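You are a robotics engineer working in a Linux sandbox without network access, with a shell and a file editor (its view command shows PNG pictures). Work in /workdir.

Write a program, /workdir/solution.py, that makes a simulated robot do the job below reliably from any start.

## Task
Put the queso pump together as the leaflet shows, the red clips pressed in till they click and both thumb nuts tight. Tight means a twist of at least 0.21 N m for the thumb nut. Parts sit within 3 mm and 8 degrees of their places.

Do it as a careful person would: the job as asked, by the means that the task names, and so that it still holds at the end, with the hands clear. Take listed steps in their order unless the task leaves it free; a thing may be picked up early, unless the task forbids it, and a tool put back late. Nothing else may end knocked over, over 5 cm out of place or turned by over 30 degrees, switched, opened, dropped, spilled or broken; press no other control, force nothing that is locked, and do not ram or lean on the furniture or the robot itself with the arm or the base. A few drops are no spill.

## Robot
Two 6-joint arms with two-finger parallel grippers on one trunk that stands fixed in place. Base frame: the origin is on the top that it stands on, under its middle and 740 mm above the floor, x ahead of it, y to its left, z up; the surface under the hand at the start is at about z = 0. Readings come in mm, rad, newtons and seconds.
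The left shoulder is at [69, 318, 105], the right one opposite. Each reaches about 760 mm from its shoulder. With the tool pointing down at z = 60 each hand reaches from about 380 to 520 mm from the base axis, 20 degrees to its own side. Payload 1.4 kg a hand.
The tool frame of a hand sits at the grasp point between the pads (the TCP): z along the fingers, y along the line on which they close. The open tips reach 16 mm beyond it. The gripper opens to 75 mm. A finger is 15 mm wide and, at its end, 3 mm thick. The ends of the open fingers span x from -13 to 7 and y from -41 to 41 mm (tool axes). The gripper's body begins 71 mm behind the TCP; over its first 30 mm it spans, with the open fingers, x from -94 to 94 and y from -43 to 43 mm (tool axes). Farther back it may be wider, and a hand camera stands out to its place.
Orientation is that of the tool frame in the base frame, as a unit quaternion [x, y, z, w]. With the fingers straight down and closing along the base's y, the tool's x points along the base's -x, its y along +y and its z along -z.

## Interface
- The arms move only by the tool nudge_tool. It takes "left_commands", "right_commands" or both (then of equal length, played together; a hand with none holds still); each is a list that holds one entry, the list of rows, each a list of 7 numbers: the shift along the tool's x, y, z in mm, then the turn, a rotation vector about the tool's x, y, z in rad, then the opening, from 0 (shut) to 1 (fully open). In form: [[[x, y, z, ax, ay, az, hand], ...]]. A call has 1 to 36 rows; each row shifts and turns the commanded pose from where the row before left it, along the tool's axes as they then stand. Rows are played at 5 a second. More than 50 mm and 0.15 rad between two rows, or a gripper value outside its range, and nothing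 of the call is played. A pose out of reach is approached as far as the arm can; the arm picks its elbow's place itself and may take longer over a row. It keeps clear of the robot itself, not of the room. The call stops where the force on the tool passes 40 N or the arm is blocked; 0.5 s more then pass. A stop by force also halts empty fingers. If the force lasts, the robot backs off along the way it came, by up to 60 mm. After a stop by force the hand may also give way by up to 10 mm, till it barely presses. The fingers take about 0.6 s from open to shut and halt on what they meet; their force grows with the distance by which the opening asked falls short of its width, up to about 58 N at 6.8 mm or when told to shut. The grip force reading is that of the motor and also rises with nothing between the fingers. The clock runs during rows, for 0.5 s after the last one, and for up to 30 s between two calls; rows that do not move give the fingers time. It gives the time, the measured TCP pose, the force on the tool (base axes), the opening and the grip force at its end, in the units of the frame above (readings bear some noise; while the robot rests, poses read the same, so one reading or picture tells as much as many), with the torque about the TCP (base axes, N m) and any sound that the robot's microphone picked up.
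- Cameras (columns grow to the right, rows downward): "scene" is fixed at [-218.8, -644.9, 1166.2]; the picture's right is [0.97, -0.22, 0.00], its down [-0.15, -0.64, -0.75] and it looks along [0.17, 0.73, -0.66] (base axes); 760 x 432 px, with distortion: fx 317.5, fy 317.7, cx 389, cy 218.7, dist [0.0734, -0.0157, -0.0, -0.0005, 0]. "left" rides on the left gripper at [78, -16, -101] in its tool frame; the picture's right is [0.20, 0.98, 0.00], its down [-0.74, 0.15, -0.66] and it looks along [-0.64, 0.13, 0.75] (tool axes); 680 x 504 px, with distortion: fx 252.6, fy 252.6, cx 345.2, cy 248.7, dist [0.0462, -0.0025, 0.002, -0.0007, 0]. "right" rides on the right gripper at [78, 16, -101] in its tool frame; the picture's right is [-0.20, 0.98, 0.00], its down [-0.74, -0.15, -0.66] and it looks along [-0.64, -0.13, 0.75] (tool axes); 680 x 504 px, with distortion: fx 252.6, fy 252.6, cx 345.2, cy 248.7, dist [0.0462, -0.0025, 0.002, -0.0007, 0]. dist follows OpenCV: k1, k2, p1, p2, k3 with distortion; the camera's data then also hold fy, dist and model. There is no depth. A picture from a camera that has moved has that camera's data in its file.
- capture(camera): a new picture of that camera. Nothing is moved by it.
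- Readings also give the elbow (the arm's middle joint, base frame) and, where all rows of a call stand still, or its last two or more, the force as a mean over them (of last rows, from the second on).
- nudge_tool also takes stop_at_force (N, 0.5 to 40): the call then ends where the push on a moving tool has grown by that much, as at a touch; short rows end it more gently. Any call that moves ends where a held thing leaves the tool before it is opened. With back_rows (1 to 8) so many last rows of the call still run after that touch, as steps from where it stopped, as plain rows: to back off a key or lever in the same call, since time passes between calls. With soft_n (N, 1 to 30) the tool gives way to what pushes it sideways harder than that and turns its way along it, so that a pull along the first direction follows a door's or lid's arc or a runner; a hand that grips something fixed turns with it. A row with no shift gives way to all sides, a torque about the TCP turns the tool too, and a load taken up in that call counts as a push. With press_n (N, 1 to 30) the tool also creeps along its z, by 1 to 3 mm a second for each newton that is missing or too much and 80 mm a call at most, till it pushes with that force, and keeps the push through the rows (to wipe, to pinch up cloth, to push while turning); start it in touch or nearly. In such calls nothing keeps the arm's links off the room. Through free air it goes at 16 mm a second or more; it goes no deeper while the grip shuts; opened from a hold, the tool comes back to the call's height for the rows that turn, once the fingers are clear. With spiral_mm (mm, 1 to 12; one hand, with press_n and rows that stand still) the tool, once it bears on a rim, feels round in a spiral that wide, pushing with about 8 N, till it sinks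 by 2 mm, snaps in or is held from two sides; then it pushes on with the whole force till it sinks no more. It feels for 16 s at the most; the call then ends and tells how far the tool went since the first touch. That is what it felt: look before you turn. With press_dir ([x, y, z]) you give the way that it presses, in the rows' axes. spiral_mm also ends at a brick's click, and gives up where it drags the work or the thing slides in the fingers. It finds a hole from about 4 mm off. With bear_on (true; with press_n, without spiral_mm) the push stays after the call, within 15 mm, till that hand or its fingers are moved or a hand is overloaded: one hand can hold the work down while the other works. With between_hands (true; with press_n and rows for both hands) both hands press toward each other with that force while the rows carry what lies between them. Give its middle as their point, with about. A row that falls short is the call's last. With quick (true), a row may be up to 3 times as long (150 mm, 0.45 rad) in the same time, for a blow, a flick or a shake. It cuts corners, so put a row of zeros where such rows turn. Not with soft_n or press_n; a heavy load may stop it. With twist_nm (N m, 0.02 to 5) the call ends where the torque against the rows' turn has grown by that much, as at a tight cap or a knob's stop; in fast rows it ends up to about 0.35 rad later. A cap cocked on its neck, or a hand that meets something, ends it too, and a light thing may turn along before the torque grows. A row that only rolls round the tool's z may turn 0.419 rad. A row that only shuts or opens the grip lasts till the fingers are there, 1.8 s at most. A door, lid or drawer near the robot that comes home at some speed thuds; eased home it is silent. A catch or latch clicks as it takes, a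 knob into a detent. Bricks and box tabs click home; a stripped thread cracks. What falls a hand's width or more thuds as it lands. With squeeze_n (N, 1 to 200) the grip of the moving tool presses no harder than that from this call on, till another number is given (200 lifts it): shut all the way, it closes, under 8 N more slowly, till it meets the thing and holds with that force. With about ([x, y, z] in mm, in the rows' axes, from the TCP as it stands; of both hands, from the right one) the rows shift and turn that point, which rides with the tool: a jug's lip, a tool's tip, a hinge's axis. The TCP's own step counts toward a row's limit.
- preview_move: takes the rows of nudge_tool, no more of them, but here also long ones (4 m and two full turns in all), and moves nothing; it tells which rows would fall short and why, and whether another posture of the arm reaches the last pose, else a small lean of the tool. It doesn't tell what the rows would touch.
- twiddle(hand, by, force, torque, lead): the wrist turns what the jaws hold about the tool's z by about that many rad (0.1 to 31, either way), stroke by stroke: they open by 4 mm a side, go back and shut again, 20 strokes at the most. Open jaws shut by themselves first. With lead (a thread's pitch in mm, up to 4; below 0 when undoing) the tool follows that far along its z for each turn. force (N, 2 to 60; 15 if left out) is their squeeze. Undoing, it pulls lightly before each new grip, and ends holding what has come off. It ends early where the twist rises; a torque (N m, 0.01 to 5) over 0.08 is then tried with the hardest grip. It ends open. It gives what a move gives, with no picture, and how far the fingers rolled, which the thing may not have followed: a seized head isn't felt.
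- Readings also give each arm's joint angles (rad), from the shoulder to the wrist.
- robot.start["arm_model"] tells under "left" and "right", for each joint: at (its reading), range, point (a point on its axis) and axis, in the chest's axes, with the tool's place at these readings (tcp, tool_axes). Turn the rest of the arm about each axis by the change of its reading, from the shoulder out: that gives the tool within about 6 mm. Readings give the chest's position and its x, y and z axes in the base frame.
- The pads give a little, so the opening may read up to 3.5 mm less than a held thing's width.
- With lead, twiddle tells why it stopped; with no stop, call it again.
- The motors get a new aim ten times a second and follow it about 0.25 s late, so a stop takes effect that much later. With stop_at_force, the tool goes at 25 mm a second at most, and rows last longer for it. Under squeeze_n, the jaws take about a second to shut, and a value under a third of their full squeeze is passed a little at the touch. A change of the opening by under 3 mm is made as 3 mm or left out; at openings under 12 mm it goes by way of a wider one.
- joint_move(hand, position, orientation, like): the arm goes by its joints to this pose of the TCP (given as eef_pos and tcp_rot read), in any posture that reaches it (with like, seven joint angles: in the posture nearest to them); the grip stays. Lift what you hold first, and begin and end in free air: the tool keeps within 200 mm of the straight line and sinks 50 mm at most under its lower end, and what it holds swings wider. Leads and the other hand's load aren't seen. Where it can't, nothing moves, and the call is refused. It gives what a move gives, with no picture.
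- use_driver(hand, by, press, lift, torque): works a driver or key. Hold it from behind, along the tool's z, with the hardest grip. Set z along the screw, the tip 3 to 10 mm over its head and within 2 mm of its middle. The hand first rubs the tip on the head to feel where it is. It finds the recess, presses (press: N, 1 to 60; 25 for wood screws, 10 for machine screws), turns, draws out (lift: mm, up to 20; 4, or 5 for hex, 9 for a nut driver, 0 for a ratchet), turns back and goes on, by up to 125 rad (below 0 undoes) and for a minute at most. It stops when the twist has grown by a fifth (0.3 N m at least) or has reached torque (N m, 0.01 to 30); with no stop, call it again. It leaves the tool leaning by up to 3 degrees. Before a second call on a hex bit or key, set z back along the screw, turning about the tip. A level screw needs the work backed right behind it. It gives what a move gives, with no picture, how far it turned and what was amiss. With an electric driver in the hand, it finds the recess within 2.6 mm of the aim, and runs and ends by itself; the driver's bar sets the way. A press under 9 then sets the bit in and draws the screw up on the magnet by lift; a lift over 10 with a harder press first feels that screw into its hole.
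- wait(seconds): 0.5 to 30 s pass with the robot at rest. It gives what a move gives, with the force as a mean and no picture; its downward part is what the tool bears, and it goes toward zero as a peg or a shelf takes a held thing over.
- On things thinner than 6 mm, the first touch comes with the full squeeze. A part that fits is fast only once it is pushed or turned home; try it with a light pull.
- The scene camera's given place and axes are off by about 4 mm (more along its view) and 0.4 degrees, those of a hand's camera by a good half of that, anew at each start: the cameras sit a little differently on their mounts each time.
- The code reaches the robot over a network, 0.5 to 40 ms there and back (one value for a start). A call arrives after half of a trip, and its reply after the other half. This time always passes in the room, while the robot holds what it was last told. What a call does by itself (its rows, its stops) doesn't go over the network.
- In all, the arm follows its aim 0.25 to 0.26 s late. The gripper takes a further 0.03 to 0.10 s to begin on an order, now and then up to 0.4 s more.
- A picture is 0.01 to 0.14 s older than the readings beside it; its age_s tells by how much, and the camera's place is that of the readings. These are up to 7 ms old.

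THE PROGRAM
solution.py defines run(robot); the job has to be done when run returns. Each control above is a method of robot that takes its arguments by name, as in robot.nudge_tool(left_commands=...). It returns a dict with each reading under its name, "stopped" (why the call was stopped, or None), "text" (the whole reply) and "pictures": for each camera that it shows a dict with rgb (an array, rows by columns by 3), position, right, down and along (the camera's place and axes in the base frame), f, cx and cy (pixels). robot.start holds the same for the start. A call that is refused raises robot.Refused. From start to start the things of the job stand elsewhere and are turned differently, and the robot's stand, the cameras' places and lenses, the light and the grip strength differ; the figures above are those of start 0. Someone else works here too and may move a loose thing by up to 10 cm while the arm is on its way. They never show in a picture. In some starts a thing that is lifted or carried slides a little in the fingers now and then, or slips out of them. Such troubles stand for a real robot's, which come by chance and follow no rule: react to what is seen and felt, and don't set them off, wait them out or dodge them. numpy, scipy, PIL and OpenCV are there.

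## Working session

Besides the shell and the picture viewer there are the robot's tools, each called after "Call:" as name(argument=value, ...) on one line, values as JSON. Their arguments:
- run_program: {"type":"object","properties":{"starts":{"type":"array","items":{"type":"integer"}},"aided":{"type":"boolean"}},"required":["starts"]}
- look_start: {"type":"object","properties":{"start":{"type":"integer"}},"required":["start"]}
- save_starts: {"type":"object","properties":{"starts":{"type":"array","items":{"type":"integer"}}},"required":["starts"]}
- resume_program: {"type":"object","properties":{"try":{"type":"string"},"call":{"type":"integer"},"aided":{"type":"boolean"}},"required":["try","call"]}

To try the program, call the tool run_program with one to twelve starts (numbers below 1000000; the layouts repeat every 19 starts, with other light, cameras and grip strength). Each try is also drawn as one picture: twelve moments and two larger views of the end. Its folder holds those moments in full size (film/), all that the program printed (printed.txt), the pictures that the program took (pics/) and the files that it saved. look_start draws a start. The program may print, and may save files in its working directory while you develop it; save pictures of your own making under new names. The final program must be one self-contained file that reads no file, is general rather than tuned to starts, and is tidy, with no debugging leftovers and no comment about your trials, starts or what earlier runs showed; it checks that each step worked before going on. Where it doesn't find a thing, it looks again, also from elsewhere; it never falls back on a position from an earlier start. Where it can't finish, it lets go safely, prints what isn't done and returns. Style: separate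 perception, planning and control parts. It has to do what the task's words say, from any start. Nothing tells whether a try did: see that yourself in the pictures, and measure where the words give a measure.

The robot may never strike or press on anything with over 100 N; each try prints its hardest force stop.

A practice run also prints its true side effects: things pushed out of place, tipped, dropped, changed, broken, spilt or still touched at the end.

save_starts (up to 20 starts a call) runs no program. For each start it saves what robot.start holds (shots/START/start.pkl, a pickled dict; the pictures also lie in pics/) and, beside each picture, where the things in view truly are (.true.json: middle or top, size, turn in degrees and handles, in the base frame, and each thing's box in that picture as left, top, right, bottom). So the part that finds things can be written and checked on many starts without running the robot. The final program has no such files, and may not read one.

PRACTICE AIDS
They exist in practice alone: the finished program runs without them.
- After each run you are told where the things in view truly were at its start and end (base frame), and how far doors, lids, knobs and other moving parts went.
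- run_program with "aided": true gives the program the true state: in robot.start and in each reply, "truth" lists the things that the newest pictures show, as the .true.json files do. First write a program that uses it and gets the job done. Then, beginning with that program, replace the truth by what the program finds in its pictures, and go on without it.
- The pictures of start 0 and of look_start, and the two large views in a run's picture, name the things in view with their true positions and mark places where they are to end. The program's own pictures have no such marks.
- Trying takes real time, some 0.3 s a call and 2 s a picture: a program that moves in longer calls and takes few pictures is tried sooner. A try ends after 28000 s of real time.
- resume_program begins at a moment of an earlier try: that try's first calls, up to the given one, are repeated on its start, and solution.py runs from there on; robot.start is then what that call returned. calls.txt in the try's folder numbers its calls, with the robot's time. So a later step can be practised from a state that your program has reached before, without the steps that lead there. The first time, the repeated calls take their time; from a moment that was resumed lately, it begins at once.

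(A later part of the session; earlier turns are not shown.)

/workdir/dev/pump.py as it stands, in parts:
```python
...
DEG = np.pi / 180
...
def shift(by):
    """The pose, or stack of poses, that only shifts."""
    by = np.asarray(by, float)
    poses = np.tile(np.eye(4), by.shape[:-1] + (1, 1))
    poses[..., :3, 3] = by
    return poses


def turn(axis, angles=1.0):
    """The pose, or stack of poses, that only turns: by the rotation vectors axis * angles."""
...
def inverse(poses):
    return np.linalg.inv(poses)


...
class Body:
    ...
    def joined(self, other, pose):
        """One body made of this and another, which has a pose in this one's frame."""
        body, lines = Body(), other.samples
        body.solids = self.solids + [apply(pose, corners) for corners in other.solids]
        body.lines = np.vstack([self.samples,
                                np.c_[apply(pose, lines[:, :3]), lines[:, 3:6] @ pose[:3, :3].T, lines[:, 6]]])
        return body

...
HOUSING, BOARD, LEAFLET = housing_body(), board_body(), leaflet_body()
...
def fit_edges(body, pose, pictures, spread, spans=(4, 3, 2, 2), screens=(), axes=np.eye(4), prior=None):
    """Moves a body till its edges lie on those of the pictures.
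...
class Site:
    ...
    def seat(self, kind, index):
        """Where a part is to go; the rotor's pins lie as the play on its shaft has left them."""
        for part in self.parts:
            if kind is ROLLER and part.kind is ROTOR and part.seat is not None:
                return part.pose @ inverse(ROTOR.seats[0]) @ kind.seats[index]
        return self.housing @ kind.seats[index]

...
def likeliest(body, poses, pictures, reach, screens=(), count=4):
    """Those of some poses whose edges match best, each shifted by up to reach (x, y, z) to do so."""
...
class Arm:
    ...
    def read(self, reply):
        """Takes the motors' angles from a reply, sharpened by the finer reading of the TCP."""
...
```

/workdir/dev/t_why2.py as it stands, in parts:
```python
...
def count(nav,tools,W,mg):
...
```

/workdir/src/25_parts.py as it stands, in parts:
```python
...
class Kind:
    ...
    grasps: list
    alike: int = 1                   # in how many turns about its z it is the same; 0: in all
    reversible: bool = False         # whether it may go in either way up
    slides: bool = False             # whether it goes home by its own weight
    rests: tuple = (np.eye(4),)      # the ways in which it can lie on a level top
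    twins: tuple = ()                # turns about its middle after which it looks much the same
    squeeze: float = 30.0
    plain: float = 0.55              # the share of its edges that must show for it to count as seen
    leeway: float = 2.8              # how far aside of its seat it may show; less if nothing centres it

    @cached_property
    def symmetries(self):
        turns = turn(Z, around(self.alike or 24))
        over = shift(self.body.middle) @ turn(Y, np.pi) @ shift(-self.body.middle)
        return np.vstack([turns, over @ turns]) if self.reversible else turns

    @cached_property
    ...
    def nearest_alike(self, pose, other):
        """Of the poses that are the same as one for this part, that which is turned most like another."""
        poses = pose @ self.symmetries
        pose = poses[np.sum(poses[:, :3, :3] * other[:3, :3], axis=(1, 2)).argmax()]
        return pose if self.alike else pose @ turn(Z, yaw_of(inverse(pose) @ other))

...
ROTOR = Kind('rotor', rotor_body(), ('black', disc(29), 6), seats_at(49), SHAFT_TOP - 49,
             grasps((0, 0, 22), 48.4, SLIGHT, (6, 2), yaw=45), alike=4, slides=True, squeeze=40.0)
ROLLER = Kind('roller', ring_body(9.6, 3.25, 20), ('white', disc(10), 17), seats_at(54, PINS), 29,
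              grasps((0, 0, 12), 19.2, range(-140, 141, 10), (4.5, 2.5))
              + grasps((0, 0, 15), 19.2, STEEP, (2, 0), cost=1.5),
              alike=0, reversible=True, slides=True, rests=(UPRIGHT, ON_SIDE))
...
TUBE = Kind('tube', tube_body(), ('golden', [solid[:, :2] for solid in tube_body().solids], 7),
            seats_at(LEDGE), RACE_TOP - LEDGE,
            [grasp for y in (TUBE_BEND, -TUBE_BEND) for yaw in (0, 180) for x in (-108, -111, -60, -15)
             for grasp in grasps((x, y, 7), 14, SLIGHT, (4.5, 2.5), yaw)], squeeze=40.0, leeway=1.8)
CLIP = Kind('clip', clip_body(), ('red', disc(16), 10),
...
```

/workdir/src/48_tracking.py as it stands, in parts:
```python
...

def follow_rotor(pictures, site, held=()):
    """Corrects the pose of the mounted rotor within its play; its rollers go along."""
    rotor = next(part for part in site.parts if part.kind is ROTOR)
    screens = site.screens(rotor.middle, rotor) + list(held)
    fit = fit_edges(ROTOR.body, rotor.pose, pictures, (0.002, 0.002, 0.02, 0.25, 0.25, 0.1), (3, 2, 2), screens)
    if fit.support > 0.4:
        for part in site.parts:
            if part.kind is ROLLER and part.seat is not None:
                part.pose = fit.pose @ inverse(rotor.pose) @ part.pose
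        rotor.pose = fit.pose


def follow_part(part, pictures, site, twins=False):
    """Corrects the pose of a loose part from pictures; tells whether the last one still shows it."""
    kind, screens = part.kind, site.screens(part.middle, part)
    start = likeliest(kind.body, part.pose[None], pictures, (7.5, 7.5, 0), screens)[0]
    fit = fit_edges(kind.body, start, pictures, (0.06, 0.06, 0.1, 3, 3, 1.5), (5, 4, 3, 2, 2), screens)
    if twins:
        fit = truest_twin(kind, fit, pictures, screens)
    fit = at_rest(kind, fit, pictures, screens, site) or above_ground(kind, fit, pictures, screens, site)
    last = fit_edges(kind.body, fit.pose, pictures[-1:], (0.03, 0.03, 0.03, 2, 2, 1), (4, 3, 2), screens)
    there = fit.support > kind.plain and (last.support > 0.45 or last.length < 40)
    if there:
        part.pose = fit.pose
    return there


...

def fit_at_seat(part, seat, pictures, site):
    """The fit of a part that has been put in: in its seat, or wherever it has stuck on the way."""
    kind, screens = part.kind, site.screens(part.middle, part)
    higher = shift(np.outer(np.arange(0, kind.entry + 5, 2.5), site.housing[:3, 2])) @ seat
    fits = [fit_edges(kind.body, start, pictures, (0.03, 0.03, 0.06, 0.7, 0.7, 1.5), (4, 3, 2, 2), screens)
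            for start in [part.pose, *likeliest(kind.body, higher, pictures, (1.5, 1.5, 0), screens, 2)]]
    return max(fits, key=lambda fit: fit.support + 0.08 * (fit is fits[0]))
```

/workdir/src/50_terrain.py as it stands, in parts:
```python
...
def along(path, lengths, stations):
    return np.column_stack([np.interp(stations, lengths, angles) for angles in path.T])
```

```bash
cd /workdir && cat src/40_picture.py; cat dev/t_x.py; sed -n 1,200p src/55_grasping.py
```

```text
# ----------------------------------------------------------------------------------------------
# Perception: pictures and edges
# ----------------------------------------------------------------------------------------------

def stated_pose(shot):
    """The pose of a camera as the robot states it."""
    pose = shift(shot['position'])
    left, _, right = np.linalg.svd(np.array([shot['right'], shot['down'], shot['along']], float).T)
    pose[:3, :3] = left @ right
    return pose


class Picture:
    """A picture with its lens; one from a hand also keeps the readings of that moment."""

    GRIPPER = np.s_[-74:-14, 280:420]        # where a hand's camera always shows the grey gripper

    def __init__(self, shot, arm=None, motors=None, heading=None, opening=None):
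        self.rgb = np.asarray(shot['rgb'])
        self.size = np.array(self.rgb.shape[1::-1])
        self.focus = np.array([shot['f'], shot.get('fy', shot['f'])], float)
        self.centre = np.array([shot['cx'], shot['cy']], float)
        self.distortion = np.array(shot.get('dist', np.zeros(5)), float)
        self.stated = stated_pose(shot)
        self.arm, self.motors, self.heading, self.opening = arm, motors, heading, opening
        self.place_camera()

    @staticmethod
    def imagined(arm, joints):
        """A stand-in for the picture that an arm would take in a posture."""
        picture = copy(arm.sample_picture)
        picture.arm, picture.motors, picture.heading, picture.opening = arm, joints - arm.errors[:6], 0.0, FULL_OPENING
        picture.place_camera()
        return picture

    def place_camera(self):
        """Works out the camera's pose from the arm's calibration as it now stands."""
        self.pose = self.stated
        if self.arm:
            self.tool = self.arm.tool(self.motors + self.arm.slip(self.motors, self.heading))
            self.pose = self.tool @ self.arm.camera
        self.from_world = inverse(self.pose)

    @property
    def eye(self):
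        return place_of(self.pose)

    def pixels(self, points):
        """Where points show; those behind the camera fall far outside the picture."""
        local = apply(self.from_world, points)
        flat = local[..., :2] / np.maximum(local[..., 2:], 0.01)
        x, y = np.moveaxis(np.clip(flat, -3, 3), -1, 0)
        k1, k2, p1, p2, k3 = self.distortion
        r2 = np.minimum(x * x + y * y, 4)
        gain = 1 + r2 * (k1 + r2 * (k2 + r2 * k3))
        bent = np.stack([x * gain + 2 * p1 * x * y + p2 * (r2 + 2 * x * x),
                         y * gain + 2 * p2 * x * y + p1 * (r2 + 2 * y * y)], axis=-1)
        return np.clip(flat, -9, 9) * self.focus + (bent - np.clip(flat, -3, 3)) * self.focus + self.centre

    def shows(self, points, screens=()):
        """Whether points lie in the picture, hidden neither by the hand nor by (body, pose) screens."""
        pixels = self.pixels(points)
        shown = ((pixels > 3) & (pixels < self.size - 4)).all(-1)
        screens = [(body, pose, 0.0) for body, pose in screens]
        if self.arm:
            screens.append((hand_body(round(self.opening)), self.tool, 0.8))
        for body, pose, grown in screens:
            back = inverse(pose)
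            shown[shown] = ~body.hides(apply(back, points[shown]), apply(back, self.eye), grown)
        return shown

    def sample(self, pixels, image=None, smooth=cv2.INTER_LINEAR):
        """An image's values at a two-dimensional array of pixel places."""
        image = self.rgb if image is None else image
        return cv2.remap(image, pixels.astype('f4'), None, smooth, borderMode=cv2.BORDER_REPLICATE).astype('f4')

    @cached_property
    def cast(self):
        """The colour that the camera gives to grey: to the gripper, or to most of the room."""
        greys = (self.arm.sample_picture.rgb[self.GRIPPER] if self.arm else self.rgb).reshape(-1, 3) + 4.0
        return np.median(greys / greys[:, 1:2], axis=0).astype('f4')

    def colours(self, pixels):
        """The colours at a two-dimensional array of pixel places, freed of the camera's cast."""
        return (self.sample(pixels) + 4) / self.cast

    def edges_of(self, body, pose, screens=()):
        """A body's edge points in view: their places, pixels, normals and lengths in the picture."""
        points, pieces = body.edges(apply(inverse(pose), self.eye))
        points, pieces = apply(pose, points), pieces @ pose[:3, :3].T
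        shown = self.shows(points, screens)
        points, pixels = points[shown], self.pixels(points[shown])
        along = (self.pixels(points + pieces[shown] / 10) - pixels) * 10
        return points, pixels, unit(along)[:, ::-1] * (-1, 1), norm(along, axis=1)

    def nearest_edges(self, pixels, normals, span):
        """How far along each normal the likeliest edge within a span lies, and how clear it is."""
        offsets = np.arange(-span - 1, span + 1.01, 0.5)
        line = pixels[:, None] + offsets[:, None] * normals[:, None]
        aside = (normals[:, ::-1] * (-1, 1))[:, None]
        left, middle, right = (self.sample(line + k * aside, smooth=cv2.INTER_CUBIC) for k in (-1, 0, 1))
        profile = (left + middle + right) / 3
        across = norm(profile[:, 2:] - profile[:, :-2], axis=2)
        lengthwise = norm(left - right, axis=2)[:, 2:-2] / 2
        before, here, after = across[:, :-2], across[:, 1:-1], across[:, 2:]
        contrast = (here - 0.8 * lengthwise - 1.5) / (4 + 0.06 * profile[:, 2:-2].mean(2))
        clarity = np.where((here >= before) & (here >= after), np.maximum(contrast, 0), 0)
        best = (np.sqrt(clarity) * np.exp(-0.5 * (offsets[2:-2] / (0.55 * span)) ** 2)).argmax(1)
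        before, here, after, clarity = (a[np.arange(len(best)), best] for a in (before, here, after, clarity))
        between_samples = 0.25 * (before - after) / np.minimum(before - 2 * here + after, -1e-6)
        return offsets[2:-2][best] + np.clip(between_samples, -0.3, 0.3), np.minimum(clarity, 1)


class EdgeSearch:
    """Tells how well edge points match a picture, for every shift of up to reach pixels."""

    DIRECTIONS = 8

    def __init__(self, picture, pixels, reach):
        self.reach = reach
        self.low = np.maximum(pixels.min(0).astype(int), 0) - reach - 1
        high = np.maximum(np.minimum(pixels.max(0).astype(int), picture.size) + reach + 3, self.low + 2 * reach + 2)
        grid = np.stack(np.meshgrid(*map(np.arange, self.low, high)), -1)
        window = cv2.GaussianBlur(picture.sample(grid), (0, 0), 0.7)
        gx, gy = (cv2.Sobel(window, -1, *order, scale=1 / 8) for order in ((1, 0), (0, 1)))
        xx, xy, yy = ((a * b).sum(2) for a, b in ((gx, gx), (gx, gy), (gy, gy)))
        slopes = np.array([np.sqrt(np.maximum(xx * c * c + 2 * xy * c * s + yy * s * s, 0))
                           for c, s in ring(1, around(self.DIRECTIONS) / 2)], 'f4')
        clear = np.maximum(slopes - np.roll(slopes, self.DIRECTIONS // 2, 0) - 1, 0)
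        maps = np.tanh(clear / (5 + 0.09 * window.mean(2)))
        self.windows = np.lib.stride_tricks.sliding_window_view(maps, (2 * reach + 1,) * 2, axis=(1, 2))

    def scores(self, pixels, normals, lengths):
        """The length of edge that is matched, by the shift's row and column."""
        x, y = np.clip(np.round(pixels - self.low).astype(int) - self.reach, 0,
                       np.subtract(self.windows.shape[2:0:-1], 1)).T
        angles = np.arctan2(normals[:, 1], normals[:, 0])
        direction = np.round(angles / np.pi * self.DIRECTIONS).astype(int) % self.DIRECTIONS
        return np.tensordot(lengths.astype('f4'), self.windows[direction, y, x], 1)


@dataclass
class Fit:
    """A body's pose as pictures give it, and the share of its edges that they bear out."""
    pose: np.ndarray
    support: float = 0.0
    length: float = 0.0
    information: np.ndarray = None

    @property
    def merit(self):
        """Ranks rival fits: edges that are borne out count for it, those that are not against."""
        return (self.support - 0.3) * self.length


def fit_edges(body, pose, pictures, spread, spans=(4, 3, 2, 2), screens=(), axes=np.eye(4), prior=None):
    """Moves a body till its edges lie on those of the pictures.

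    spread says how far it may turn about and shift along the given axes from the prior pose.
    Several pictures may each be off by a little, as their cameras are not placed exactly.
    """
    prior = pose if prior is None else prior
    count = len(pictures)
    to_axes = np.kron(np.eye(2), axes[:3, :3].T) / np.asarray(spread, float)[:, None]
    stiffness = np.eye(6 + 2 * count) * (1.0 if count > 1 else 1e6)
    stiffness[:6, :6] = to_axes.T @ to_axes
    nudges = np.zeros((count, 2))
    for span in spans:
        middle, rates, misses, clarity, lengths = apply(pose, body.middle), [], [], [], []
        for index, picture in enumerate(pictures):
            points, pixels, normals, length = picture.edges_of(body, pose, screens)
            if len(points):
                miss, clear = picture.nearest_edges(pixels + nudges[index], normals, span)
                local = apply(picture.from_world, points)
                slope = np.c_[normals, -np.sum(normals * local[:, :2], 1) / local[:, 2]]
                slope = (slope * picture.focus[0] / local[:, 2:]) @ picture.pose[:3, :3].T
                rate = np.c_[np.cross(points - middle, slope), slope, np.zeros((len(points), 2 * count))]
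                rate[:, 6 + 2 * index:8 + 2 * index] = normals
                rates.append(rate), misses.append(miss), clarity.append(clear), lengths.append(length)
        if not rates:
            return Fit(pose)
        rates, misses, clarity, lengths = map(np.concatenate, (rates, misses, clarity, lengths))
        strain = np.r_[step_between(prior, pose, body.middle), nudges.ravel()]
        step = np.zeros(len(strain))
        for _ in range(4):
            agreement = 1 / (1 + ((misses - rates @ step) / (0.25 * span)) ** 2)
            weights = clarity * agreement ** 2 * np.minimum(lengths / 3, 1) / (0.15 * span) ** 2
            information = rates.T @ (rates * weights[:, None])
            step = np.linalg.solve(information + stiffness, rates.T @ (weights * misses) - stiffness @ strain)
        pose, nudges = moved(pose, step[:6], middle), nudges + step[6:].reshape(-1, 2)
    borne_out = clarity * np.exp(-0.5 * ((misses - rates @ step) / 0.7) ** 2)
    return Fit(pose, lengths @ borne_out / lengths.sum(), lengths.sum(), information[:6, :6])


def slide_onto_edges(body, pose, picture, reach, screens=(), scales=(1,), yaws=(0,)):
    """A body's pose, swung about the camera by up to reach pixels to where its edges match best.

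    Its distance from the camera is tried at the given scales, and its turn with the given yaws.
    """
    points, pixels, normals, lengths = picture.edges_of(body, pose, screens)
    if len(points) < 10:
        return pose
    middle = points.mean(0)
    changes = [moved(np.eye(4), np.r_[yaw * Z, (scale - 1) * (middle - picture.eye)], middle)
               for scale in scales for yaw in yaws]
    pixels = picture.pixels(apply(np.array(changes), points))
    search = EdgeSearch(picture, np.vstack(pixels), reach)
    scores = np.array([search.scores(variant, normals, lengths) for variant in pixels])
    best, row, column = np.unravel_index(scores.argmax(), scores.shape)
    local = apply(picture.from_world, middle)
    offset = np.r_[(np.array([column, row]) - reach) / picture.focus, 0]
    return (picture.pose @ turn_between(unit(local), unit(local + offset * local[2])) @ picture.from_world
            @ changes[best] @ pose)


class Grid:
    """Cells on a level plane, onto which pictures are laid out as seen from above."""

    def __init__(self, low, high, cell):
        self.low, self.cell = np.asarray(low, float), cell
        self.places = np.stack(np.meshgrid(*(np.arange(a, b, cell) for a, b in zip(low, high)), indexing='ij'), -1)

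    def lay_out(self, picture, height, screens=(), steep=0.4):
        """The colours that a picture shows for the cells at a height, and where it sees them steeply enough."""
        points = np.dstack([self.places, np.broadcast_to(height, self.places.shape[:2])])
        shown = picture.shows(points.reshape(-1, 3), screens).reshape(points.shape[:2])
        toward = picture.eye - points
        return picture.colours(picture.pixels(points)), shown & (toward[..., 2] > steep * norm(toward, axis=2))

    def stamp(self, outlines, radius):
        """A square pattern of cells around the origin, 1 within the convex outlines."""
        half = int(radius / self.cell)
        pattern = np.zeros((2 * half + 1, 2 * half + 1), 'f4')
        for outline in outlines:
            cells = np.round((outline[:, ::-1] / self.cell + half) * 16).astype('i4')
            cv2.fillConvexPoly(pattern, cv2.convexHull(cells), 1, shift=4)
        return pattern

    def clear(self, values, corners):
        """Sets the values of the cells within a convex outline to zero."""
        cells = np.round((corners - self.low)[:, ::-1] / self.cell).astype('i4')
        cv2.fillConvexPoly(values, cv2.convexHull(cells), 0)

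    def best_match(self, values, pattern, yaws):
        """The score and the level pose with which a pattern matches the cells' values best."""
        best = (-np.inf, None)
        for yaw in yaws:
            spin = cv2.getRotationMatrix2D((len(pattern) // 2,) * 2, yaw / DEG, 1)
            scores = cv2.filter2D(values, -1, cv2.warpAffine(pattern, spin, pattern.shape),
                                  borderType=cv2.BORDER_CONSTANT)
            if scores.max() > best[0]:
                cell = np.unravel_index(scores.argmax(), scores.shape)
                best = (scores.max(), shift((*self.places[cell], 0)) @ turn(Z, yaw))
        return best
from ck import *
truth={'263':-3.2,'264':-2.2,'265':-1.2,'266':0.8,'267':-2.2,'268':-3.6,'238':.5,'240':-2.2,'241':-1.2,'242':-3.2}
for f in files('03[24]_*/ck_*_seat_tube.pkl'):
    part,seat,pictures,site=load(f); n=f.split('start')[1][:3]
    scr=site.screens(part.middle,part)
    out=[]
    for x in (-3,-1.5,0,1.5):
        fit=fit_edges(TUBE.body,seat@shift(x*X),pictures,(0.03,0.03,0.06,0.7,0.7,1.5),(4,3,2,2),scr)
        out.append((fit.support,place_of(inverse(seat)@fit.pose)[0]))
    print(f.split('/')[-2],len(pictures),truth.get(n),' '.join(f'{s:.2f}:{x:+.1f}' for s,x in out),'-> %+.1f'%max(out)[1])
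# ----------------------------------------------------------------------------------------------
# Planning: grasps, and places to put a part down and take it anew
# ----------------------------------------------------------------------------------------------

@dataclass(eq=False)
class Reach:
    """An arm at a part: the part's pose, the grasp, and how far the fingers may open there."""
    cost: float
    side: str = None
    pose: np.ndarray = None
    grasp: Grasp = None
    opening: float = None
    seat: int = None
    lift: float = 0.0                # how far above its place the part has to be let go

    @property
    def tool(self):
        return self.pose @ self.grasp.pose


def is_awkward(reach):
    """Whether there is no reach, or one that leaves the fingers next to no room."""
    return not reach or reach.opening - reach.grasp.width < 6


class Reaches:
    """What it costs one arm to have a part in each of some poses with each of some grasps."""

    # the slack of the open fingers, their gap beside and below, and the cost of each fit
    FITS = ((14, 4, 2.0, 0.0), (12, 3, 0.8, 0.5), (7, 2, 0.8, 1.2), (5, 1, 0.3, 3.0))

    def __init__(self, navigator, kind, poses, grasps, rise, slant=6 * DEG, mounting=False):
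        """The arm must also get higher by rise; the fingers' line may leave the level by slant."""
        self.side, self.grasps = navigator.model.side, grasps
        self.poses = poses[:, None] @ kind.symmetries
        tools = self.poses[:, :, None] @ np.array([grasp.pose for grasp in grasps])
        lean, tip = np.pi - tilt_of(tools), np.arcsin(np.abs(tools[..., 2, 1]).clip(0, 1))
        upright = self.poses[..., None, 2, 2] > (0.9 if mounting and not kind.reversible else -2)
        index = np.nonzero((lean < 62 * DEG) & (tip < slant) & upright)
        tools = tools[index]
        postures = np.array([navigator.model.solve(shift(up * way_up(tools)) @ tools) for up in (0, rise / 2, rise)])
        costs = (np.array([grasp.cost + mounting * grasp.mounting_cost for grasp in grasps])[index[2]]
                 + (lean[index] / (24 * DEG if mounting else 45 * DEG)) ** 3 + (tip[index] / (20 * DEG)) ** 2
                 + 0.04 / np.maximum(navigator.model.room(postures).min(0), 0.03) + navigator.model.handicap)
        self.index, self.postures = index, postures[-1]
        widths = np.array([grasp.width for grasp in grasps])[index[2]]
        waiting = navigator.in_reach(postures).all(0)
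        self.costs, self.openings = np.full(lean.shape, np.inf), np.zeros(lean.shape)
        for slack, beside, below, cost in self.FITS:
            for width in np.unique(widths[waiting]):
                free = waiting & (widths == width)
                for height in postures[::2]:
                    free[free] = navigator.free(height[free], width + slack, beside, below)
                waiting &= ~free
                found = tuple(axis[free] for axis in index)
                self.costs[found], self.openings[found] = costs[free] + cost, width + slack

    def by_pose(self, onward):
        """For each pose the least cost, given what each grasp costs from there on."""
        return (self.costs.min(1) + onward).min(1, initial=np.inf)

    def by_grasp(self, onward):
        """For each grasp the least cost, given what each pose costs from there on."""
        return (self.costs.min(1) + np.reshape(onward, (-1, 1))).min(0, initial=np.inf)

    def cheapest(self, onward=0.0, arm=None, count=25):
        """The cheapest reaches; onward is added to the table of costs, as is the arm's way there."""
        costs = self.costs + onward
        if arm and arm.side == self.side:
            costs = costs + np.minimum(self.ways(arm.aim), 0.4)
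        elif arm:
            costs = costs + 0.8
        order = np.argsort(costs, axis=None)[:count]
        return [Reach(costs[index], self.side, self.poses[index[:2]], self.grasps[index[2]],
                      self.openings[index], index[0])
                for index in zip(*np.unravel_index(order, costs.shape)) if np.isfinite(costs[index])]

    def ways(self, joints):
        ways = np.zeros(self.costs.shape)
        ways[self.index] = 1.5 * np.nan_to_num(np.abs(self.postures - joints).max(1))
        return ways


class Planner:
    """Finds the cheapest chain of grasps that brings a part of one kind to an open seat."""

    REGRASP = 3.0
    GOOD_ENOUGH = 6.0
    LIFTS = (0.0, 2.0, 4.5)          # how far above its place a part may be let go
    SLIDES = (8.0, 12.0, 15.0)       # and one that slides down a pin from there

    def __init__(self, site, navigators, kind):
        self.site, self.navigators, self.kind = site, navigators, kind
        self.open_seats, self.terrain = site.open_seats(kind), next(iter(navigators.values())).terrain

    def at_seats(self, side, grasps, lift=0.0):
        seats = shift(lift * Z) @ np.array([self.site.seat(self.kind, index) for index in self.open_seats])
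        return Reaches(self.navigators[side], self.kind, seats, grasps, self.kind.entry + 10 - lift, mounting=True)

    def at_stops(self, side, grasps, lift=0.0):
        return Reaches(self.navigators[side], self.kind, shift(lift * Z) @ self.stops, grasps, 25)

    def spots(self):
        """Roomy places on the board, spread over what the arms reach with ease."""
        centre = place_of(self.site.board)[:2]
        places = Grid(centre - (260, 320), centre + (60, 320), 10.0).places.reshape(-1, 2)
        room = np.zeros(len(places))
        for radius in range(25, 110, 15):
            room[self.terrain.height_near(places, radius) < BOARD_TOP + 3] = radius
        room[self.site.inside_board(places) < 45] = 0
        if self.kind in AFTER_TUBE:
            room[self.site.to_tube(places) < 55] = 0
        radii = np.array([norm(places - navigator.model.foot[:2, 3], axis=1) for navigator in self.navigators.values()])
        spots = []
        for wanted in [*np.abs(radii - 260), *np.abs(radii - 340), *np.abs(radii - 300), radii.max(0), radii.max(0)]:
            worth = np.where(room >= 40, room - 0.4 * wanted, -np.inf)
            if np.isfinite(worth.max()):
                spots.append(places[worth.argmax()])
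                room[norm(places - spots[-1], axis=1) < 70] = 0
        return spots

    @cached_property
    def stops(self):
        """The poses in which the part may be put down on its way."""
        turns = self.kind.lying(30 * DEG)
        poses = np.vstack([self.kind.laid(turns, spot, BOARD_TOP) for spot in self.spots()] + [np.zeros((0, 4, 4))])
        return poses[self.terrain.clears(apply(poses, self.kind.skin), 8, -2)]

    @cached_property
    def mounting(self):
        """For each arm, what it costs to put the part in with each grasp."""
        return {side: self.at_seats(side, self.kind.grasps).by_grasp(0) for side in self.navigators}

    @cached_property
    def by_stops(self):
        """The cost still to come at each stop, and with each grasp of each arm."""
        tables = {side: self.at_stops(side, self.kind.grasps) for side in self.navigators}
        holding = dict(self.mounting)
        for _ in range(4):
            lying = self.REGRASP + np.min([tables[side].by_pose(holding[side]) for side in tables], axis=0)
            holding = {side: np.minimum(holding[side], tables[side].by_grasp(lying)) for side in tables}
        return lying, holding

    def picks(self, pose, sides, working):
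        """The best ways to take the part where it lies."""
        tables = [Reaches(self.navigators[side], self.kind, self.kind.tidied(pose)[None],
                          self.kind.grasps, 25, 40 * DEG)
                  for side in sides or self.navigators]
        reaches = [reach for table in tables for reach in table.cheapest(self.mounting[table.side], working)]
        if not any(reach.cost < self.GOOD_ENOUGH for reach in reaches) and len(self.stops):
            reaches = [reach for table in tables for reach in table.cheapest(self.by_stops[1][table.side], working)]
        return reaches

    def places(self, arm, grasp, to_seat=True):
        """Where best to take the part that an arm holds: to a seat, or to a stop."""
        def lowered(reaches, lift, seats):
            return [replace(reach, cost=reach.cost + min(lift / 2, np.sqrt(lift)), pose=shift(-lift * Z) @ reach.pose,
                            seat=seats and seats[reach.seat], lift=lift) for reach in reaches]

        reaches = []
        for lift in self.LIFTS + self.SLIDES * self.kind.slides if to_seat else ():
            reaches += lowered(self.at_seats(arm.side, [grasp], lift).cheapest(), lift, self.open_seats)
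        if not any(reach.cost < self.GOOD_ENOUGH for reach in reaches) and len(self.stops):
            onward = np.minimum(self.by_stops[0], 50)[:, None, None]
            for lift in self.LIFTS:
                reaches += lowered(self.at_stops(arm.side, [grasp], lift).cheapest(onward), lift, None)
        return sorted(reaches, key=lambda reach: reach.cost)

    def stroke(self, seat, working):
        """The best stroke for a nut: an arm, its opening, and the tool's poses in clockwise order."""
        best, grasps = (np.inf,), [grasp for grasp in self.kind.grasps if not grasp.cost]
        turns = replace(self.kind, alike=72)
        for side, navigator in self.navigators.items():
            table = Reaches(navigator, turns, (seat @ shift(2 * Z))[None], grasps, 24, mounting=True)
            for steps in range(2, turns.alike // 2 + 1):
                runs = (np.arange(turns.alike)[:, None] - np.arange(steps + 1)) % turns.alike
                costs = table.costs[0, runs].max(1) + turns.alike / steps + 0.5 * (side != working.side)
                first, which = np.unravel_index(costs.argmin(), costs.shape)
                if costs[first, which] < best[0]:
                    best = (costs[first, which], side, table.openings[0, runs[first], which].min(),
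                            table.poses[0, runs[first]] @ grasps[which].pose)
        if len(best) == 1:
            raise Setback('no hand can turn it')
        return best[1:]
```

```bash
cd /workdir && sed -n 1,300p src/20_shapes.py; cat src/10_geometry.py | grep -A1 "^def "
```

```text
# ----------------------------------------------------------------------------------------------
# Shapes
# ----------------------------------------------------------------------------------------------

class Body:
    """A rigid thing: a union of convex solids, and the lines that a camera sees of it."""

    def __init__(self, spacing=2.5):
        self.spacing = spacing
        self.solids = []
        self.lines = []

    def solid(self, *corners):
        self.solids.append(np.vstack(corners))

    def line(self, start, end, radius=0.0):
        """A sharp edge or, with a radius, the two flanks of a rod with this axis."""
        start, end = np.asarray(start, float), np.asarray(end, float)
        count = max(1, round(norm(end - start) / self.spacing))
        for part in (np.arange(count) + 0.5) / count:
            for flank in {radius, -radius}:
                self.lines.append([*(start + part * (end - start)), *(end - start) / count, flank])

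    def outline(self, corners, z, closed=True):
        corners = lifted(corners, z)
        for start, end in zip(corners, np.roll(corners, -1, 0)[:None if closed else -1]):
            self.line(start, end)

    def arc(self, radius, z, centre=(0, 0), span=2 * np.pi, thickness=0.0):
        """A round edge, or the flanks of a bent rod; its middle lies toward +x."""
        count = max(8, round(radius * span / self.spacing))
        for angle in ((np.arange(count) + 0.5) / count - 0.5) * span:
            along = np.array([-np.sin(angle), np.cos(angle), 0]) * radius * span / count
            for flank in {thickness, -thickness}:
                self.lines.append([*ring(radius, [angle], centre)[0], z, *along, flank])

    def block(self, corners, z0, z1):
        """A prism whose edges are not drawn."""
        self.solid(lifted(corners, z0), lifted(corners, z1))

    def prism(self, corners, z0, z1):
        self.block(corners, z0, z1)
        self.outline(corners, z0)
        self.outline(corners, z1)
        for corner in corners:
            self.line((*corner, z0), (*corner, z1))

    def cylinder(self, radius, z0, z1, centre=(0, 0), bore=None):
        self.block(ring(radius, around(12 if radius < 9 else 20), centre), z0, z1)
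        self.line((*centre, z0), (*centre, z1), radius)
        for z in (z0, z1):
            self.arc(radius, z, centre)
            if bore:
                self.arc(bore, z, centre)

    def joined(self, other, pose):
        """One body made of this and another, which has a pose in this one's frame."""
        body, lines = Body(), other.samples
        body.solids = self.solids + [apply(pose, corners) for corners in other.solids]
        body.lines = np.vstack([self.samples,
                                np.c_[apply(pose, lines[:, :3]), lines[:, 3:6] @ pose[:3, :3].T, lines[:, 6]]])
        return body

    @cached_property
    def corners(self):
        return np.vstack(self.solids)

    @cached_property
    def middle(self):
        return (self.corners.min(0) + self.corners.max(0)) / 2

    @cached_property
    def radius(self):
        return norm(self.corners - self.middle, axis=1).max()

    @cached_property
    def samples(self):
        return np.array(self.lines)

    @cached_property
    def faces(self):
        """The planes of all solids, and the index at which each solid's planes begin."""
        planes = [np.unique(ConvexHull(s).equations.round(3), axis=0) for s in self.solids]
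        return np.vstack(planes).astype('f4'), np.cumsum([0] + [len(p) for p in planes[:-1]])

    def hides(self, points, eye, grown=-0.35):
        """For each point, whether the body stands between it and the eye."""
        rays = points - eye
        nearest = np.clip(rays @ (self.middle - eye) / np.sum(rays * rays, 1), 0, 1)
        hidden = norm(eye + nearest[:, None] * rays - self.middle, axis=1) < self.radius + 1
        if hidden.any():
            planes, firsts = self.faces
            at_point = planes[:, :3] @ points[hidden].T.astype('f4') + (planes[:, 3:] - grown)
            at_eye = planes[:, :3] @ eye[:, None].astype('f4') + (planes[:, 3:] - grown)
            crossing = at_point / (at_point - at_eye + 1e-9)
            enters = np.where(at_point > 0, np.where(at_eye > 0, 2, crossing), 0)
            leaves = np.where(at_eye > 0, crossing, 1)
            hidden[hidden] = (np.maximum.reduceat(enters, firsts) < np.minimum.reduceat(leaves, firsts)).any(0)
        return hidden

    def edges(self, eye):
        """Points on the edges that show from an eye, and the piece of edge each stands for."""
        points, pieces, flank = self.samples[:, :3], self.samples[:, 3:6], self.samples[:, 6:]
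        along = unit(pieces)
        toward = eye - points
        toward -= along * np.sum(toward * along, 1, keepdims=True)
        sine = np.clip(flank / (norm(toward, axis=1, keepdims=True) + 1e-6), -1, 1)
        toward = unit(toward)
        points = points + flank * (sine * toward + np.sqrt(1 - sine ** 2) * np.cross(along, toward))
        shown = ~self.hides(points, eye)
        return points[shown], pieces[shown]

    def skin(self, spacing):
        """Points spread over the surface."""
        points = []
        for corners in self.solids:
            for a, b, c in corners[ConvexHull(corners).simplices]:
                steps = np.linspace(0, 1, 2 + int(2 * max(norm(b - a), norm(c - a)) / spacing))
                s, t = (grid.ravel() for grid in np.meshgrid(steps, steps))
                inside = s + t <= 1.0001
                points.append(a + np.outer(s[inside], b - a) + np.outer(t[inside], c - a))
        points = np.vstack([self.corners] + points)
        return points[np.unique(np.floor(points / spacing), axis=0, return_index=True)[1]]


# The housing's frame lies at the foot of the shaft, with x toward the round end of the race.
FLOOR, LEDGE, RACE_TOP, SHAFT_TOP, POST_TOP, STUD_TOP = 40.0, 58.0, 74.0, 89.3, 98.0, 116.0
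CAVITY, RACE_INSIDE, RACE_OUTSIDE = 32.3, 47.65, 56.2
TUBE_BEND, TUBE_LEG = 39.5, 117.5
SLOT_X, POST_Y = -78.0, 72.0
PINS = rectangle(-15, 15, -15, 15)
BOARD_TOP = 12.0
LEAFLET_ON_BOARD = shift((74.5, 0, BOARD_TOP))


def housing_body():
    body = Body(spacing=3.0)
    front, back, width = -92.15, -63.8, 62.1
    slot0, slot1, channel0, channel1, notch0, notch1 = -84.45, -71.65, 31.85, 47.2, 23.1, 55.9
    body.block(rectangle(-95, 71, -85.5, 85.5), 0, FLOOR - 1.5)
    body.block(rectangle(-93.5, 69.5, -84, 84), 0, FLOOR)
    body.block(rectangle(front, back, -width, width), FLOOR, LEDGE)
    bend = np.linspace(-np.pi / 2, np.pi / 2, 11)
    for inner, outer, top in ((CAVITY, RACE_OUTSIDE, LEDGE), (RACE_INSIDE, RACE_OUTSIDE, RACE_TOP)):
        for angles in zip(bend, bend[1:]):
            body.block(np.vstack([ring(inner + 0.3, angles), ring(outer, angles)]), FLOOR, top)
        for side in (1, -1):
            body.block(rectangle(back - 1, 1, side * inner, side * outer), FLOOR, top)
    body.block(rectangle(front, back, -notch0, notch0), LEDGE - 1, RACE_TOP)
    for x0, x1 in ((front, slot0), (slot1, back)):
        body.block(rectangle(x0, x1, -channel0, channel0), LEDGE - 1, RACE_TOP)
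        for side in (1, -1):
            body.block(rectangle(x0, x1, side * channel1, side * width), LEDGE - 1, RACE_TOP)
    for side in (1, -1):
        mirror = np.array([1, side])
        body.block(rectangle(front, back, notch1, width) * mirror, LEDGE - 1, RACE_TOP)
        wall = [(0, RACE_OUTSIDE), (back, RACE_OUTSIDE), (back, width), (front, width),
                (front, channel1), (slot0, channel1), (slot0, notch1), (slot1, notch1),
                (slot1, RACE_INSIDE), (0, RACE_INSIDE)]
        island = [(front, 0), (front, channel0), (slot0, channel0), (slot0, notch0), (slot1, notch0),
                  (slot1, channel0), (back, channel0), (back, 0)]
        body.outline(wall * mirror, RACE_TOP, closed=False)
        body.outline(island * mirror, RACE_TOP, closed=False)
        body.line((back, side * CAVITY, LEDGE), (0, side * CAVITY, LEDGE))
        body.line((front, side * channel0, LEDGE), (front, side * channel1, LEDGE))
        for x in (front, back):
            body.line((x, side * width, FLOOR), (x, side * width, RACE_TOP))
        body.cylinder(8, FLOOR, POST_TOP, (0, side * POST_Y))
        body.cylinder(2.55, POST_TOP, STUD_TOP, (0, side * POST_Y))
    for radius, z in ((RACE_OUTSIDE, RACE_TOP), (RACE_INSIDE, RACE_TOP), (CAVITY, LEDGE)):
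        body.arc(radius, z, span=np.pi)
    body.prism(rectangle(-5, 5, -5, 5), FLOOR, SHAFT_TOP - 3)
    body.prism(rectangle(-3.5, 3.5, -3.5, 3.5), SHAFT_TOP - 0.8, SHAFT_TOP)
    return body


def ring_body(radius, bore, height):
    body = Body(spacing=1.8)
    body.cylinder(radius, 0, height, bore=bore)
    return body


def rotor_body():
    body = Body(spacing=2.2)
    body.cylinder(29, 0, 5)
    body.cylinder(10.3, 5, 25)
    body.outline(rectangle(-5.3, 5.3, -5.3, 5.3), 25)
    for pin in PINS:
        body.block(ring(3, around(8), pin), 5, 32)
        body.line((*pin, 5), (*pin, 31), 3)
        body.arc(1.6, 33.6, pin)
    return body


def retainer_body():
    body = Body(spacing=2.0)
    body.cylinder(11.5, 0, 20)
    body.outline(rectangle(-5.3, 5.3, -5.3, 5.3), 20)
    for pin in PINS:
        body.cylinder(7.3, 0, 5.6, pin, bore=3.4)
        spoke = apply(turn(Z, np.arctan2(pin[1], pin[0])), lifted(rectangle(9, 17, -4.2, 4.2), 0))
        body.prism(spoke[:, :2], 0, 5.6)
    return body


def tube_body():
    body = Body(spacing=4.0)
    section = ring(7, around(8), (TUBE_BEND, 7))
    section = np.c_[section[:, 0], np.zeros(8), section[:, 1]]
    sections = apply(turn(Z, np.linspace(-np.pi / 2, np.pi / 2, 9)), section)
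    sections = [sections[0] - TUBE_LEG * X, *sections, sections[-1] - TUBE_LEG * X]
    for pair in zip(sections, sections[1:]):
        body.solid(*pair)
    body.arc(TUBE_BEND, 7, span=np.pi, thickness=7)
    for y in (TUBE_BEND, -TUBE_BEND):
        body.line((-TUBE_LEG, y, 7), (0, y, 7), 7)
        rim = np.c_[np.full(10, -TUBE_LEG), ring(7.1, around(10), (y, 7))]
        for pair in zip(rim, np.roll(rim, 1, 0)):
            body.line(*pair)
    return body


def clip_body():
    """Stands on its legs, which lie apart along y."""
    body = Body(spacing=2.0)
    body.block(rectangle(-6, 6, -16, 16), 15, 33)
    half = np.array([(16, 33), (16, 1.5), (14.5, 0), (8, 0), (8, 15)])
    profile = np.vstack([half, half[::-1] * (-1, 1)])
    for side in (1, -1):
        leg = np.vstack([half * (side, 1), [(side * 8, 33)]])
        body.solid(*(np.c_[np.full(len(leg), x), leg] for x in (-6, 6)))
    for start, end in zip(profile, np.roll(profile, -1, 0)):
        body.line((-6, *start), (6, *start))
        for x in (-6, 6):
            body.line((x, *start), (x, *end))
    return body


def cover_body():
    body = Body(spacing=3.5)
    body.prism(rectangle(-60, 60, -86, 86), 24, 28)
    body.prism(rectangle(-5.4, 5.4, -23.4, 23.4), 28, 46)
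    bend = ring(56, np.linspace(-np.pi / 2, np.pi / 2, 9))
    body.block(np.vstack([bend, [(-60, 56), (-60, -56)]]), 0, 24)
    for y in (POST_Y, -POST_Y):
        body.arc(3.75, 28, (0, y))
    return body


def nut_body():
    """Stands on its collar."""
    body = Body(spacing=1.8)
    body.cylinder(14.7, 5, 18, bore=3.0)
    body.cylinder(9, 0, 5, bore=3.0)
    return body


def board_body():
    body = Body(spacing=12.0)
    body.prism(rectangle(-270, 270, -330, 330), 0, BOARD_TOP)
    return body


def leaflet_body():
    """The leaflet on its stand: a wedge with the frame at the middle of its lower front edge."""
    body = Body(spacing=12.0)
    face = np.array([(0, -210, 0), (0, 210, 0), (193, 210, 265), (193, -210, 265)])
    body.solid(face, face * (1, 1, 0))
    for pair in zip(face, np.roll(face, 1, 0)):
        body.line(*pair)
    return body


HOUSING, BOARD, LEAFLET = housing_body(), board_body(), leaflet_body()

FULL_OPENING = 75.0
FINGERTIP = np.array([-1.0, 0.0, 16.0])
# A finger's sections in the tool frame: z, least and greatest x, thickness.
FINGER = ((16, -7, 5, 3), (0, -15, 7.5, 5.5), (-12, -21, 9, 8), (-30, -34, 10, 16.5),
          (-50, -48, 10, 27), (-62, -66, 10, 29))


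def fingers_body(opening, sections=FINGER):
    body = Body()
    for side in (1, -1):
        cuts = [lifted(rectangle(x0, x1, side * opening / 2, side * (opening / 2 + thick)), z)
                for z, x0, x1, thick in sections]
        for pair in zip(cuts, cuts[1:]):
            body.solid(*pair)
    return body


@lru_cache(maxsize=None)
def hand_body(opening, sections=FINGER):
    """The fingers, their slides and the gripper's body."""
    body = fingers_body(opening, sections)
    body.block(rectangle(-92, 10, -opening / 2 - 29, opening / 2 + 29), -71, -62)
    body.block(rectangle(-94, 6, -45, 45), -105, -71)
    body.block(ring(33, around(12), (-44, 0)), -195, -105)
    return body
def unit(vectors):
    return vectors / np.maximum(norm(vectors, axis=-1, keepdims=True), 1e-9)
--
def shift(by):
    """The pose, or stack of poses, that only shifts."""
--
def turn(axis, angles=1.0):
    """The pose, or stack of poses, that only turns: by the rotation vectors axis * angles."""
--
def turn_of(poses):
    """The rotation vectors of poses."""
--
def place_of(poses):
    return poses[..., :3, 3]
--
def tilt_of(poses):
    """How far the z axes of poses lean from straight up."""
--
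def yaw_of(poses):
    return np.arctan2(poses[..., 1, 0] - poses[..., 0, 1], poses[..., 0, 0] + poses[..., 1, 1])
--
def inverse(poses):
    return np.linalg.inv(poses)
--
def apply(poses, points):
    """Points carried by a pose, or by each pose of a stack."""
--
def turn_between(start, end):
    """The shortest turn that takes one direction into another."""
--
def moved(pose, step, pivot):
    """A pose turned about a point by step[:3] and then shifted by step[3:]."""
--
def step_between(start, end, point):
    """The turn between two poses and the shift of a point that rides with them."""
--
def ring(radius, angles, centre=(0, 0)):
    return np.asarray(centre) + radius * np.c_[np.cos(angles), np.sin(angles)]
--
def around(count):
    """Angles spread evenly over a full turn."""
--
def lifted(outline, z):
    return np.c_[np.asarray(outline, float), np.full(len(outline), float(z))]
--
def rectangle(x0, x1, y0, y1):
    return np.array([(x0, y0), (x1, y0), (x1, y1), (x0, y1)], float)
```

```bash
cd /workdir && cp -r src src_bak_034 && python3 - <<'EOF'
import re
def sub(f,a,b):
    s=open(f).read(); assert s.count(a)==1,(f,a,s.count(a)); open(f,'w').write(s.replace(a,b))
sub('src/25_parts.py',"    leeway: float = 2.8 ","    leeway: float = 4.5 ")
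sub('src/25_parts.py',"leeway=1.8)","leeway=2.1)")
s=open('src/48_tracking.py').read()
a=s.index('def follow_rotor'); b=s.index('def follow_part')
s=s[:a]+'''def follow_rotor(pictures, site, held=()):
    """Corrects the pose of the mounted rotor, which turns a little on its shaft; its rollers go along."""
    rotor = next(part for part in site.parts if part.kind is ROTOR)
    rollers = [part for part in site.parts if part.kind is ROLLER and part.seat is not None]
    body, screens = ROTOR.body, [(HOUSING, site.housing), *held]
    for roller in rollers:
        body = body.joined(ROLLER.body, inverse(ROTOR.seats[0]) @ ROLLER.seats[roller.seat])
    centred = ROTOR.nearest_alike(site.seat(ROTOR, 0), rotor.pose)
    turned = likeliest(body, centred @ turn(Z, np.arange(-6, 7) * DEG), pictures, (0, 0, 0), screens, 2)
    fits = [fit_edges(body, start, pictures, (0.002, 0.002, 0.1, 0.4, 0.4, 0.2), (3, 2, 2), screens, prior=centred)
            for start in [rotor.pose, *turned]]
    fit = max(fits, key=lambda fit: fit.support + 0.02 * (fit is fits[0]))
    if fit.support > 0.4:
        for roller in rollers:
            roller.pose = fit.pose @ inverse(rotor.pose) @ roller.pose
        rotor.pose = fit.pose


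'''+s[b:]
a=s.index('def fit_at_seat')
s=s[:a]+'''def fit_at_seat(part, seat, pictures, site):
    """The fit of a part that has been put in: in its seat, or wherever it has stuck on the way.

    Nothing stops the tube from lying farther out along its legs, so that is tried as well.
    """
    def best_from(starts):
        return max((fit_edges(kind.body, start, pictures, (0.03, 0.03, 0.06, 0.7, 0.7, 1.5), (4, 3, 2, 2), screens)
                    for start in starts), key=lambda fit: fit.support)

    kind, screens = part.kind, site.screens(part.middle, part)
    down = best_from(part.pose @ shift(np.outer((-3, -1.5, 0, 1.5) if kind is TUBE else [0], X)))
    higher = shift(np.outer(np.arange(0, kind.entry + 5, 2.5), site.housing[:3, 2])) @ seat
    stuck = best_from(likeliest(kind.body, higher, pictures, (1.5, 1.5, 0), screens, 2))
    return stuck if stuck.support > down.support + 0.08 else down
'''
open('src/48_tracking.py','w').write(s)
EOF
grep -n "tip miss" runs/034_start262/log.txt | head -5; grep -n "def solve" -A22 src/30_kinematics.py; cat src/50_terrain.py | sed -n 1,110p
```

```text
14:[51 105s]   run () tip miss [ 0.6  0.  -1.2] [-0.1 -0.1  0. ]deg F [ 0.3  0.5 -0.5]
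17:[54 110s]   run () tip miss [0.1 0.1 0. ] [-0.1  0.1 -0. ]deg F [-0.1  1.1  0.3]
20:[57 115s]   run (11.5,) tip miss [  0.1  -0.  -10.9] [0.4 0.1 0.1]deg F [-0.6 -0.3  0.4]
21:[58 116s]   run (18.5,) tip miss [  0.2  -0.9 -17.9] [0.3 0.2 0.1]deg F [0.7 0.3 0.6]
22:[59 118s]   run (28.5,) tip miss [  0.   -1.  -28.5] [0.3 0.2 0.1]deg F [-0.4  0.   0.8]
115:    def solve(self, tools):
116-        return joints_for(inverse(self.foot) @ tools)
117-
118-    def room(self, joints):
119-        """How far true angles stay from the nearest limit; below zero if out of reach."""
120-        zero = self.errors[:6]
121-        room = np.minimum(joints - self.low - np.maximum(zero, 0), self.high + np.minimum(zero, 0) - joints)
122-        return np.nan_to_num(room.min(-1), nan=-1.0)
123-
124-    def raised(self, joints, height, outward=0.0):
125-        """The posture with the tool higher and farther out by so much, and the wrist's joints as they were."""
126-        joints, by = joints.copy(), height * Z + apply(turn(Z, joints[0]), outward * X)
127-        for _ in range(4):
128-            joints[1:3] += np.linalg.lstsq(jacobian(joints)[3:, 1:3], by / 4, rcond=None)[0]
129-        return joints
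# ----------------------------------------------------------------------------------------------
# Planning: free space and paths
# ----------------------------------------------------------------------------------------------

class Terrain:
    """The height of everything that a hand must stay above, on a grid of 1 mm."""

    CORNER = np.array([-250.0, -950.0])
    CELLS = (1100, 1900)

    UNSEEN = 135.0

    def __init__(self, site, arms=(), without=None):
        """arms holds a model and a posture for each arm that is in the way."""
        self.heights = np.full(self.CELLS, self.UNSEEN, 'f4')
        self.widened = {}
        self.strays = BOARD_TOP + (46 if COVER in site.missing else 26)      # how high a part may lie unseen
        if site.surveyed:
            known = apply(site.board, lifted(rectangle(-800, 600, -540, 540), 0))[:, :2] - self.CORNER
            cv2.fillConvexPoly(self.heights, known[:, ::-1].astype('i4'), 0)
            self.add_prism(apply(site.board, BOARD.corners)[:, :2], BOARD_TOP)
            for body, pose in site.bodies(without):
                self.add(body, pose)
        for outline, top in site.heaps:
            self.add_prism(outline, top)
        doubt = 10 if site.surveyed else 40
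        depth, half_width, height = LEAFLET.corners.max(0)
        for x in np.arange(0, depth, 6):
            strip = rectangle(x - doubt, depth + 60, -half_width - doubt, half_width + doubt)
            self.add_prism(apply(site.leaflet, lifted(strip, 0))[:, :2],
                           BOARD_TOP + min(1.6 * (x + 6) / depth, 1) * height)
        self.add_disc(np.zeros(2), MAST, 900)
        for foot in FOOT.values():
            self.add_disc(foot, 42, 75)
            self.add_prism(foot[:2] + rectangle(-24, 24, -94, 94), 16)
        for model, joints in arms:
            places = place_of(model.foot @ np.array(link_frames(joints)))
            for start, end, radius in zip(places[1:], places[2:], (55, 55, 75, 75, 115)):
                self.add_prism(np.vstack([ring(radius, around(16), place[:2]) for place in (start, end)]), 900)

    def add(self, body, pose):
        for corners in body.solids:
            corners = apply(pose, corners)
            self.add_prism(corners[:, :2], corners[:, 2].max())

    def add_disc(self, centre, radius, top):
        self.add_prism(ring(radius, around(16), centre[:2]), top)

    def add_prism(self, corners, top):
        cells = corners - self.CORNER - 0.5
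        low = np.clip(cells.min(0).astype(int) - 1, 0, self.CELLS)
        high = np.clip(cells.max(0).astype(int) + 3, 0, self.CELLS)
        window = self.heights[low[0]:high[0], low[1]:high[1]]
        if window.size:
            outline = cv2.convexHull(np.round((cells - low)[:, ::-1] * 16).astype('i4'))
            np.maximum(window, cv2.fillConvexPoly(np.zeros_like(window), outline, float(top), shift=4), out=window)

    def height_near(self, points, radius):
        """The greatest height within a radius of each point."""
        cell = 1 if radius < 5 else 2 if radius < 14 else 5
        if radius not in self.widened:
            pooled = cv2.dilate(self.heights, np.ones((cell, cell)), anchor=(0, 0))[::cell, ::cell]
            size = 2 * round(radius / cell) + 1
            self.widened[radius] = cv2.dilate(pooled, cv2.getStructuringElement(cv2.MORPH_ELLIPSE, (size, size)))
        heights = self.widened[radius]
        rows, columns = (np.clip(((points[..., axis] - self.CORNER[axis]) / cell).astype('i4'), 0, size - 1)
                         for axis, size in enumerate(heights.shape))
        return heights[rows, columns]

    def clears(self, points, beside, above):
        """Whether all points of each set keep these gaps."""
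        return (points[..., 2] > self.height_near(points, beside) + above).all(-1)


@lru_cache(maxsize=None)
def hand_points(side, opening):
    """Points on a hand: close together on the ends of the fingers, farther apart on the rest."""
    ends = fingers_body(opening, FINGER[:4]).skin(3.0)
    rest = hand_body(opening, FINGER[3:])
    camera = Body()
    lens = np.array([78, -16 if side == 'left' else 16, -101])
    housing = np.vstack([lifted(rectangle(-21, 21, -21, 21), z) for z in (0, -23)])
    camera.solid(apply(shift(lens) @ turn(Y, -40 * DEG), housing), lifted(rectangle(0, 6, -20, 20), -110))
    return ends.astype('f4'), np.vstack([rest.skin(12.0), camera.skin(12.0)]).astype('f4')


def to_pillars(points):
    """How far points lie from the nearest of the robot's mast and feet, as seen from above."""
    return norm(points[..., None, :2] - PILLARS, axis=-1).min(-1)


def gap_to_robot(side, joints, hand):
    """For each posture, how far the points of a hand stay from the room that the robot's body claims."""
    frames = link_frames(joints)
    x, y, z = np.moveaxis(apply((inverse(frames[1]) @ frames[6]).astype('f4'), hand), -1, 0)
    along_arm = np.clip(z, -10, LINKS[2, 2])
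    upper_arm = np.sqrt(x ** 2 + y ** 2 + (z - along_arm) ** 2) - np.interp(along_arm, (30, 80), (48, 41))
    x, y, z = np.moveaxis(apply(frames[6].astype('f4'), hand) + FOOT[side], -1, 0)
    ahead, outward = x - FOOT[side][0], np.abs(y) - abs(FOOT[side][1])
    feet = np.max([np.abs(ahead) - 43, np.abs(outward) - 113, z - 70], axis=0)
    other_arm = np.where(y * FOOT[side][1] < 0, np.hypot(ahead, outward - LINKS[1, 0]) - 48, np.inf)
    return np.min([upper_arm, feet, other_arm, np.hypot(x, y) - MAST], axis=(0, -1))


class Navigator:
    """Tells for one arm which postures are free, and finds paths between them."""

    TRANSIT = 14
    RISE = 10.0
```

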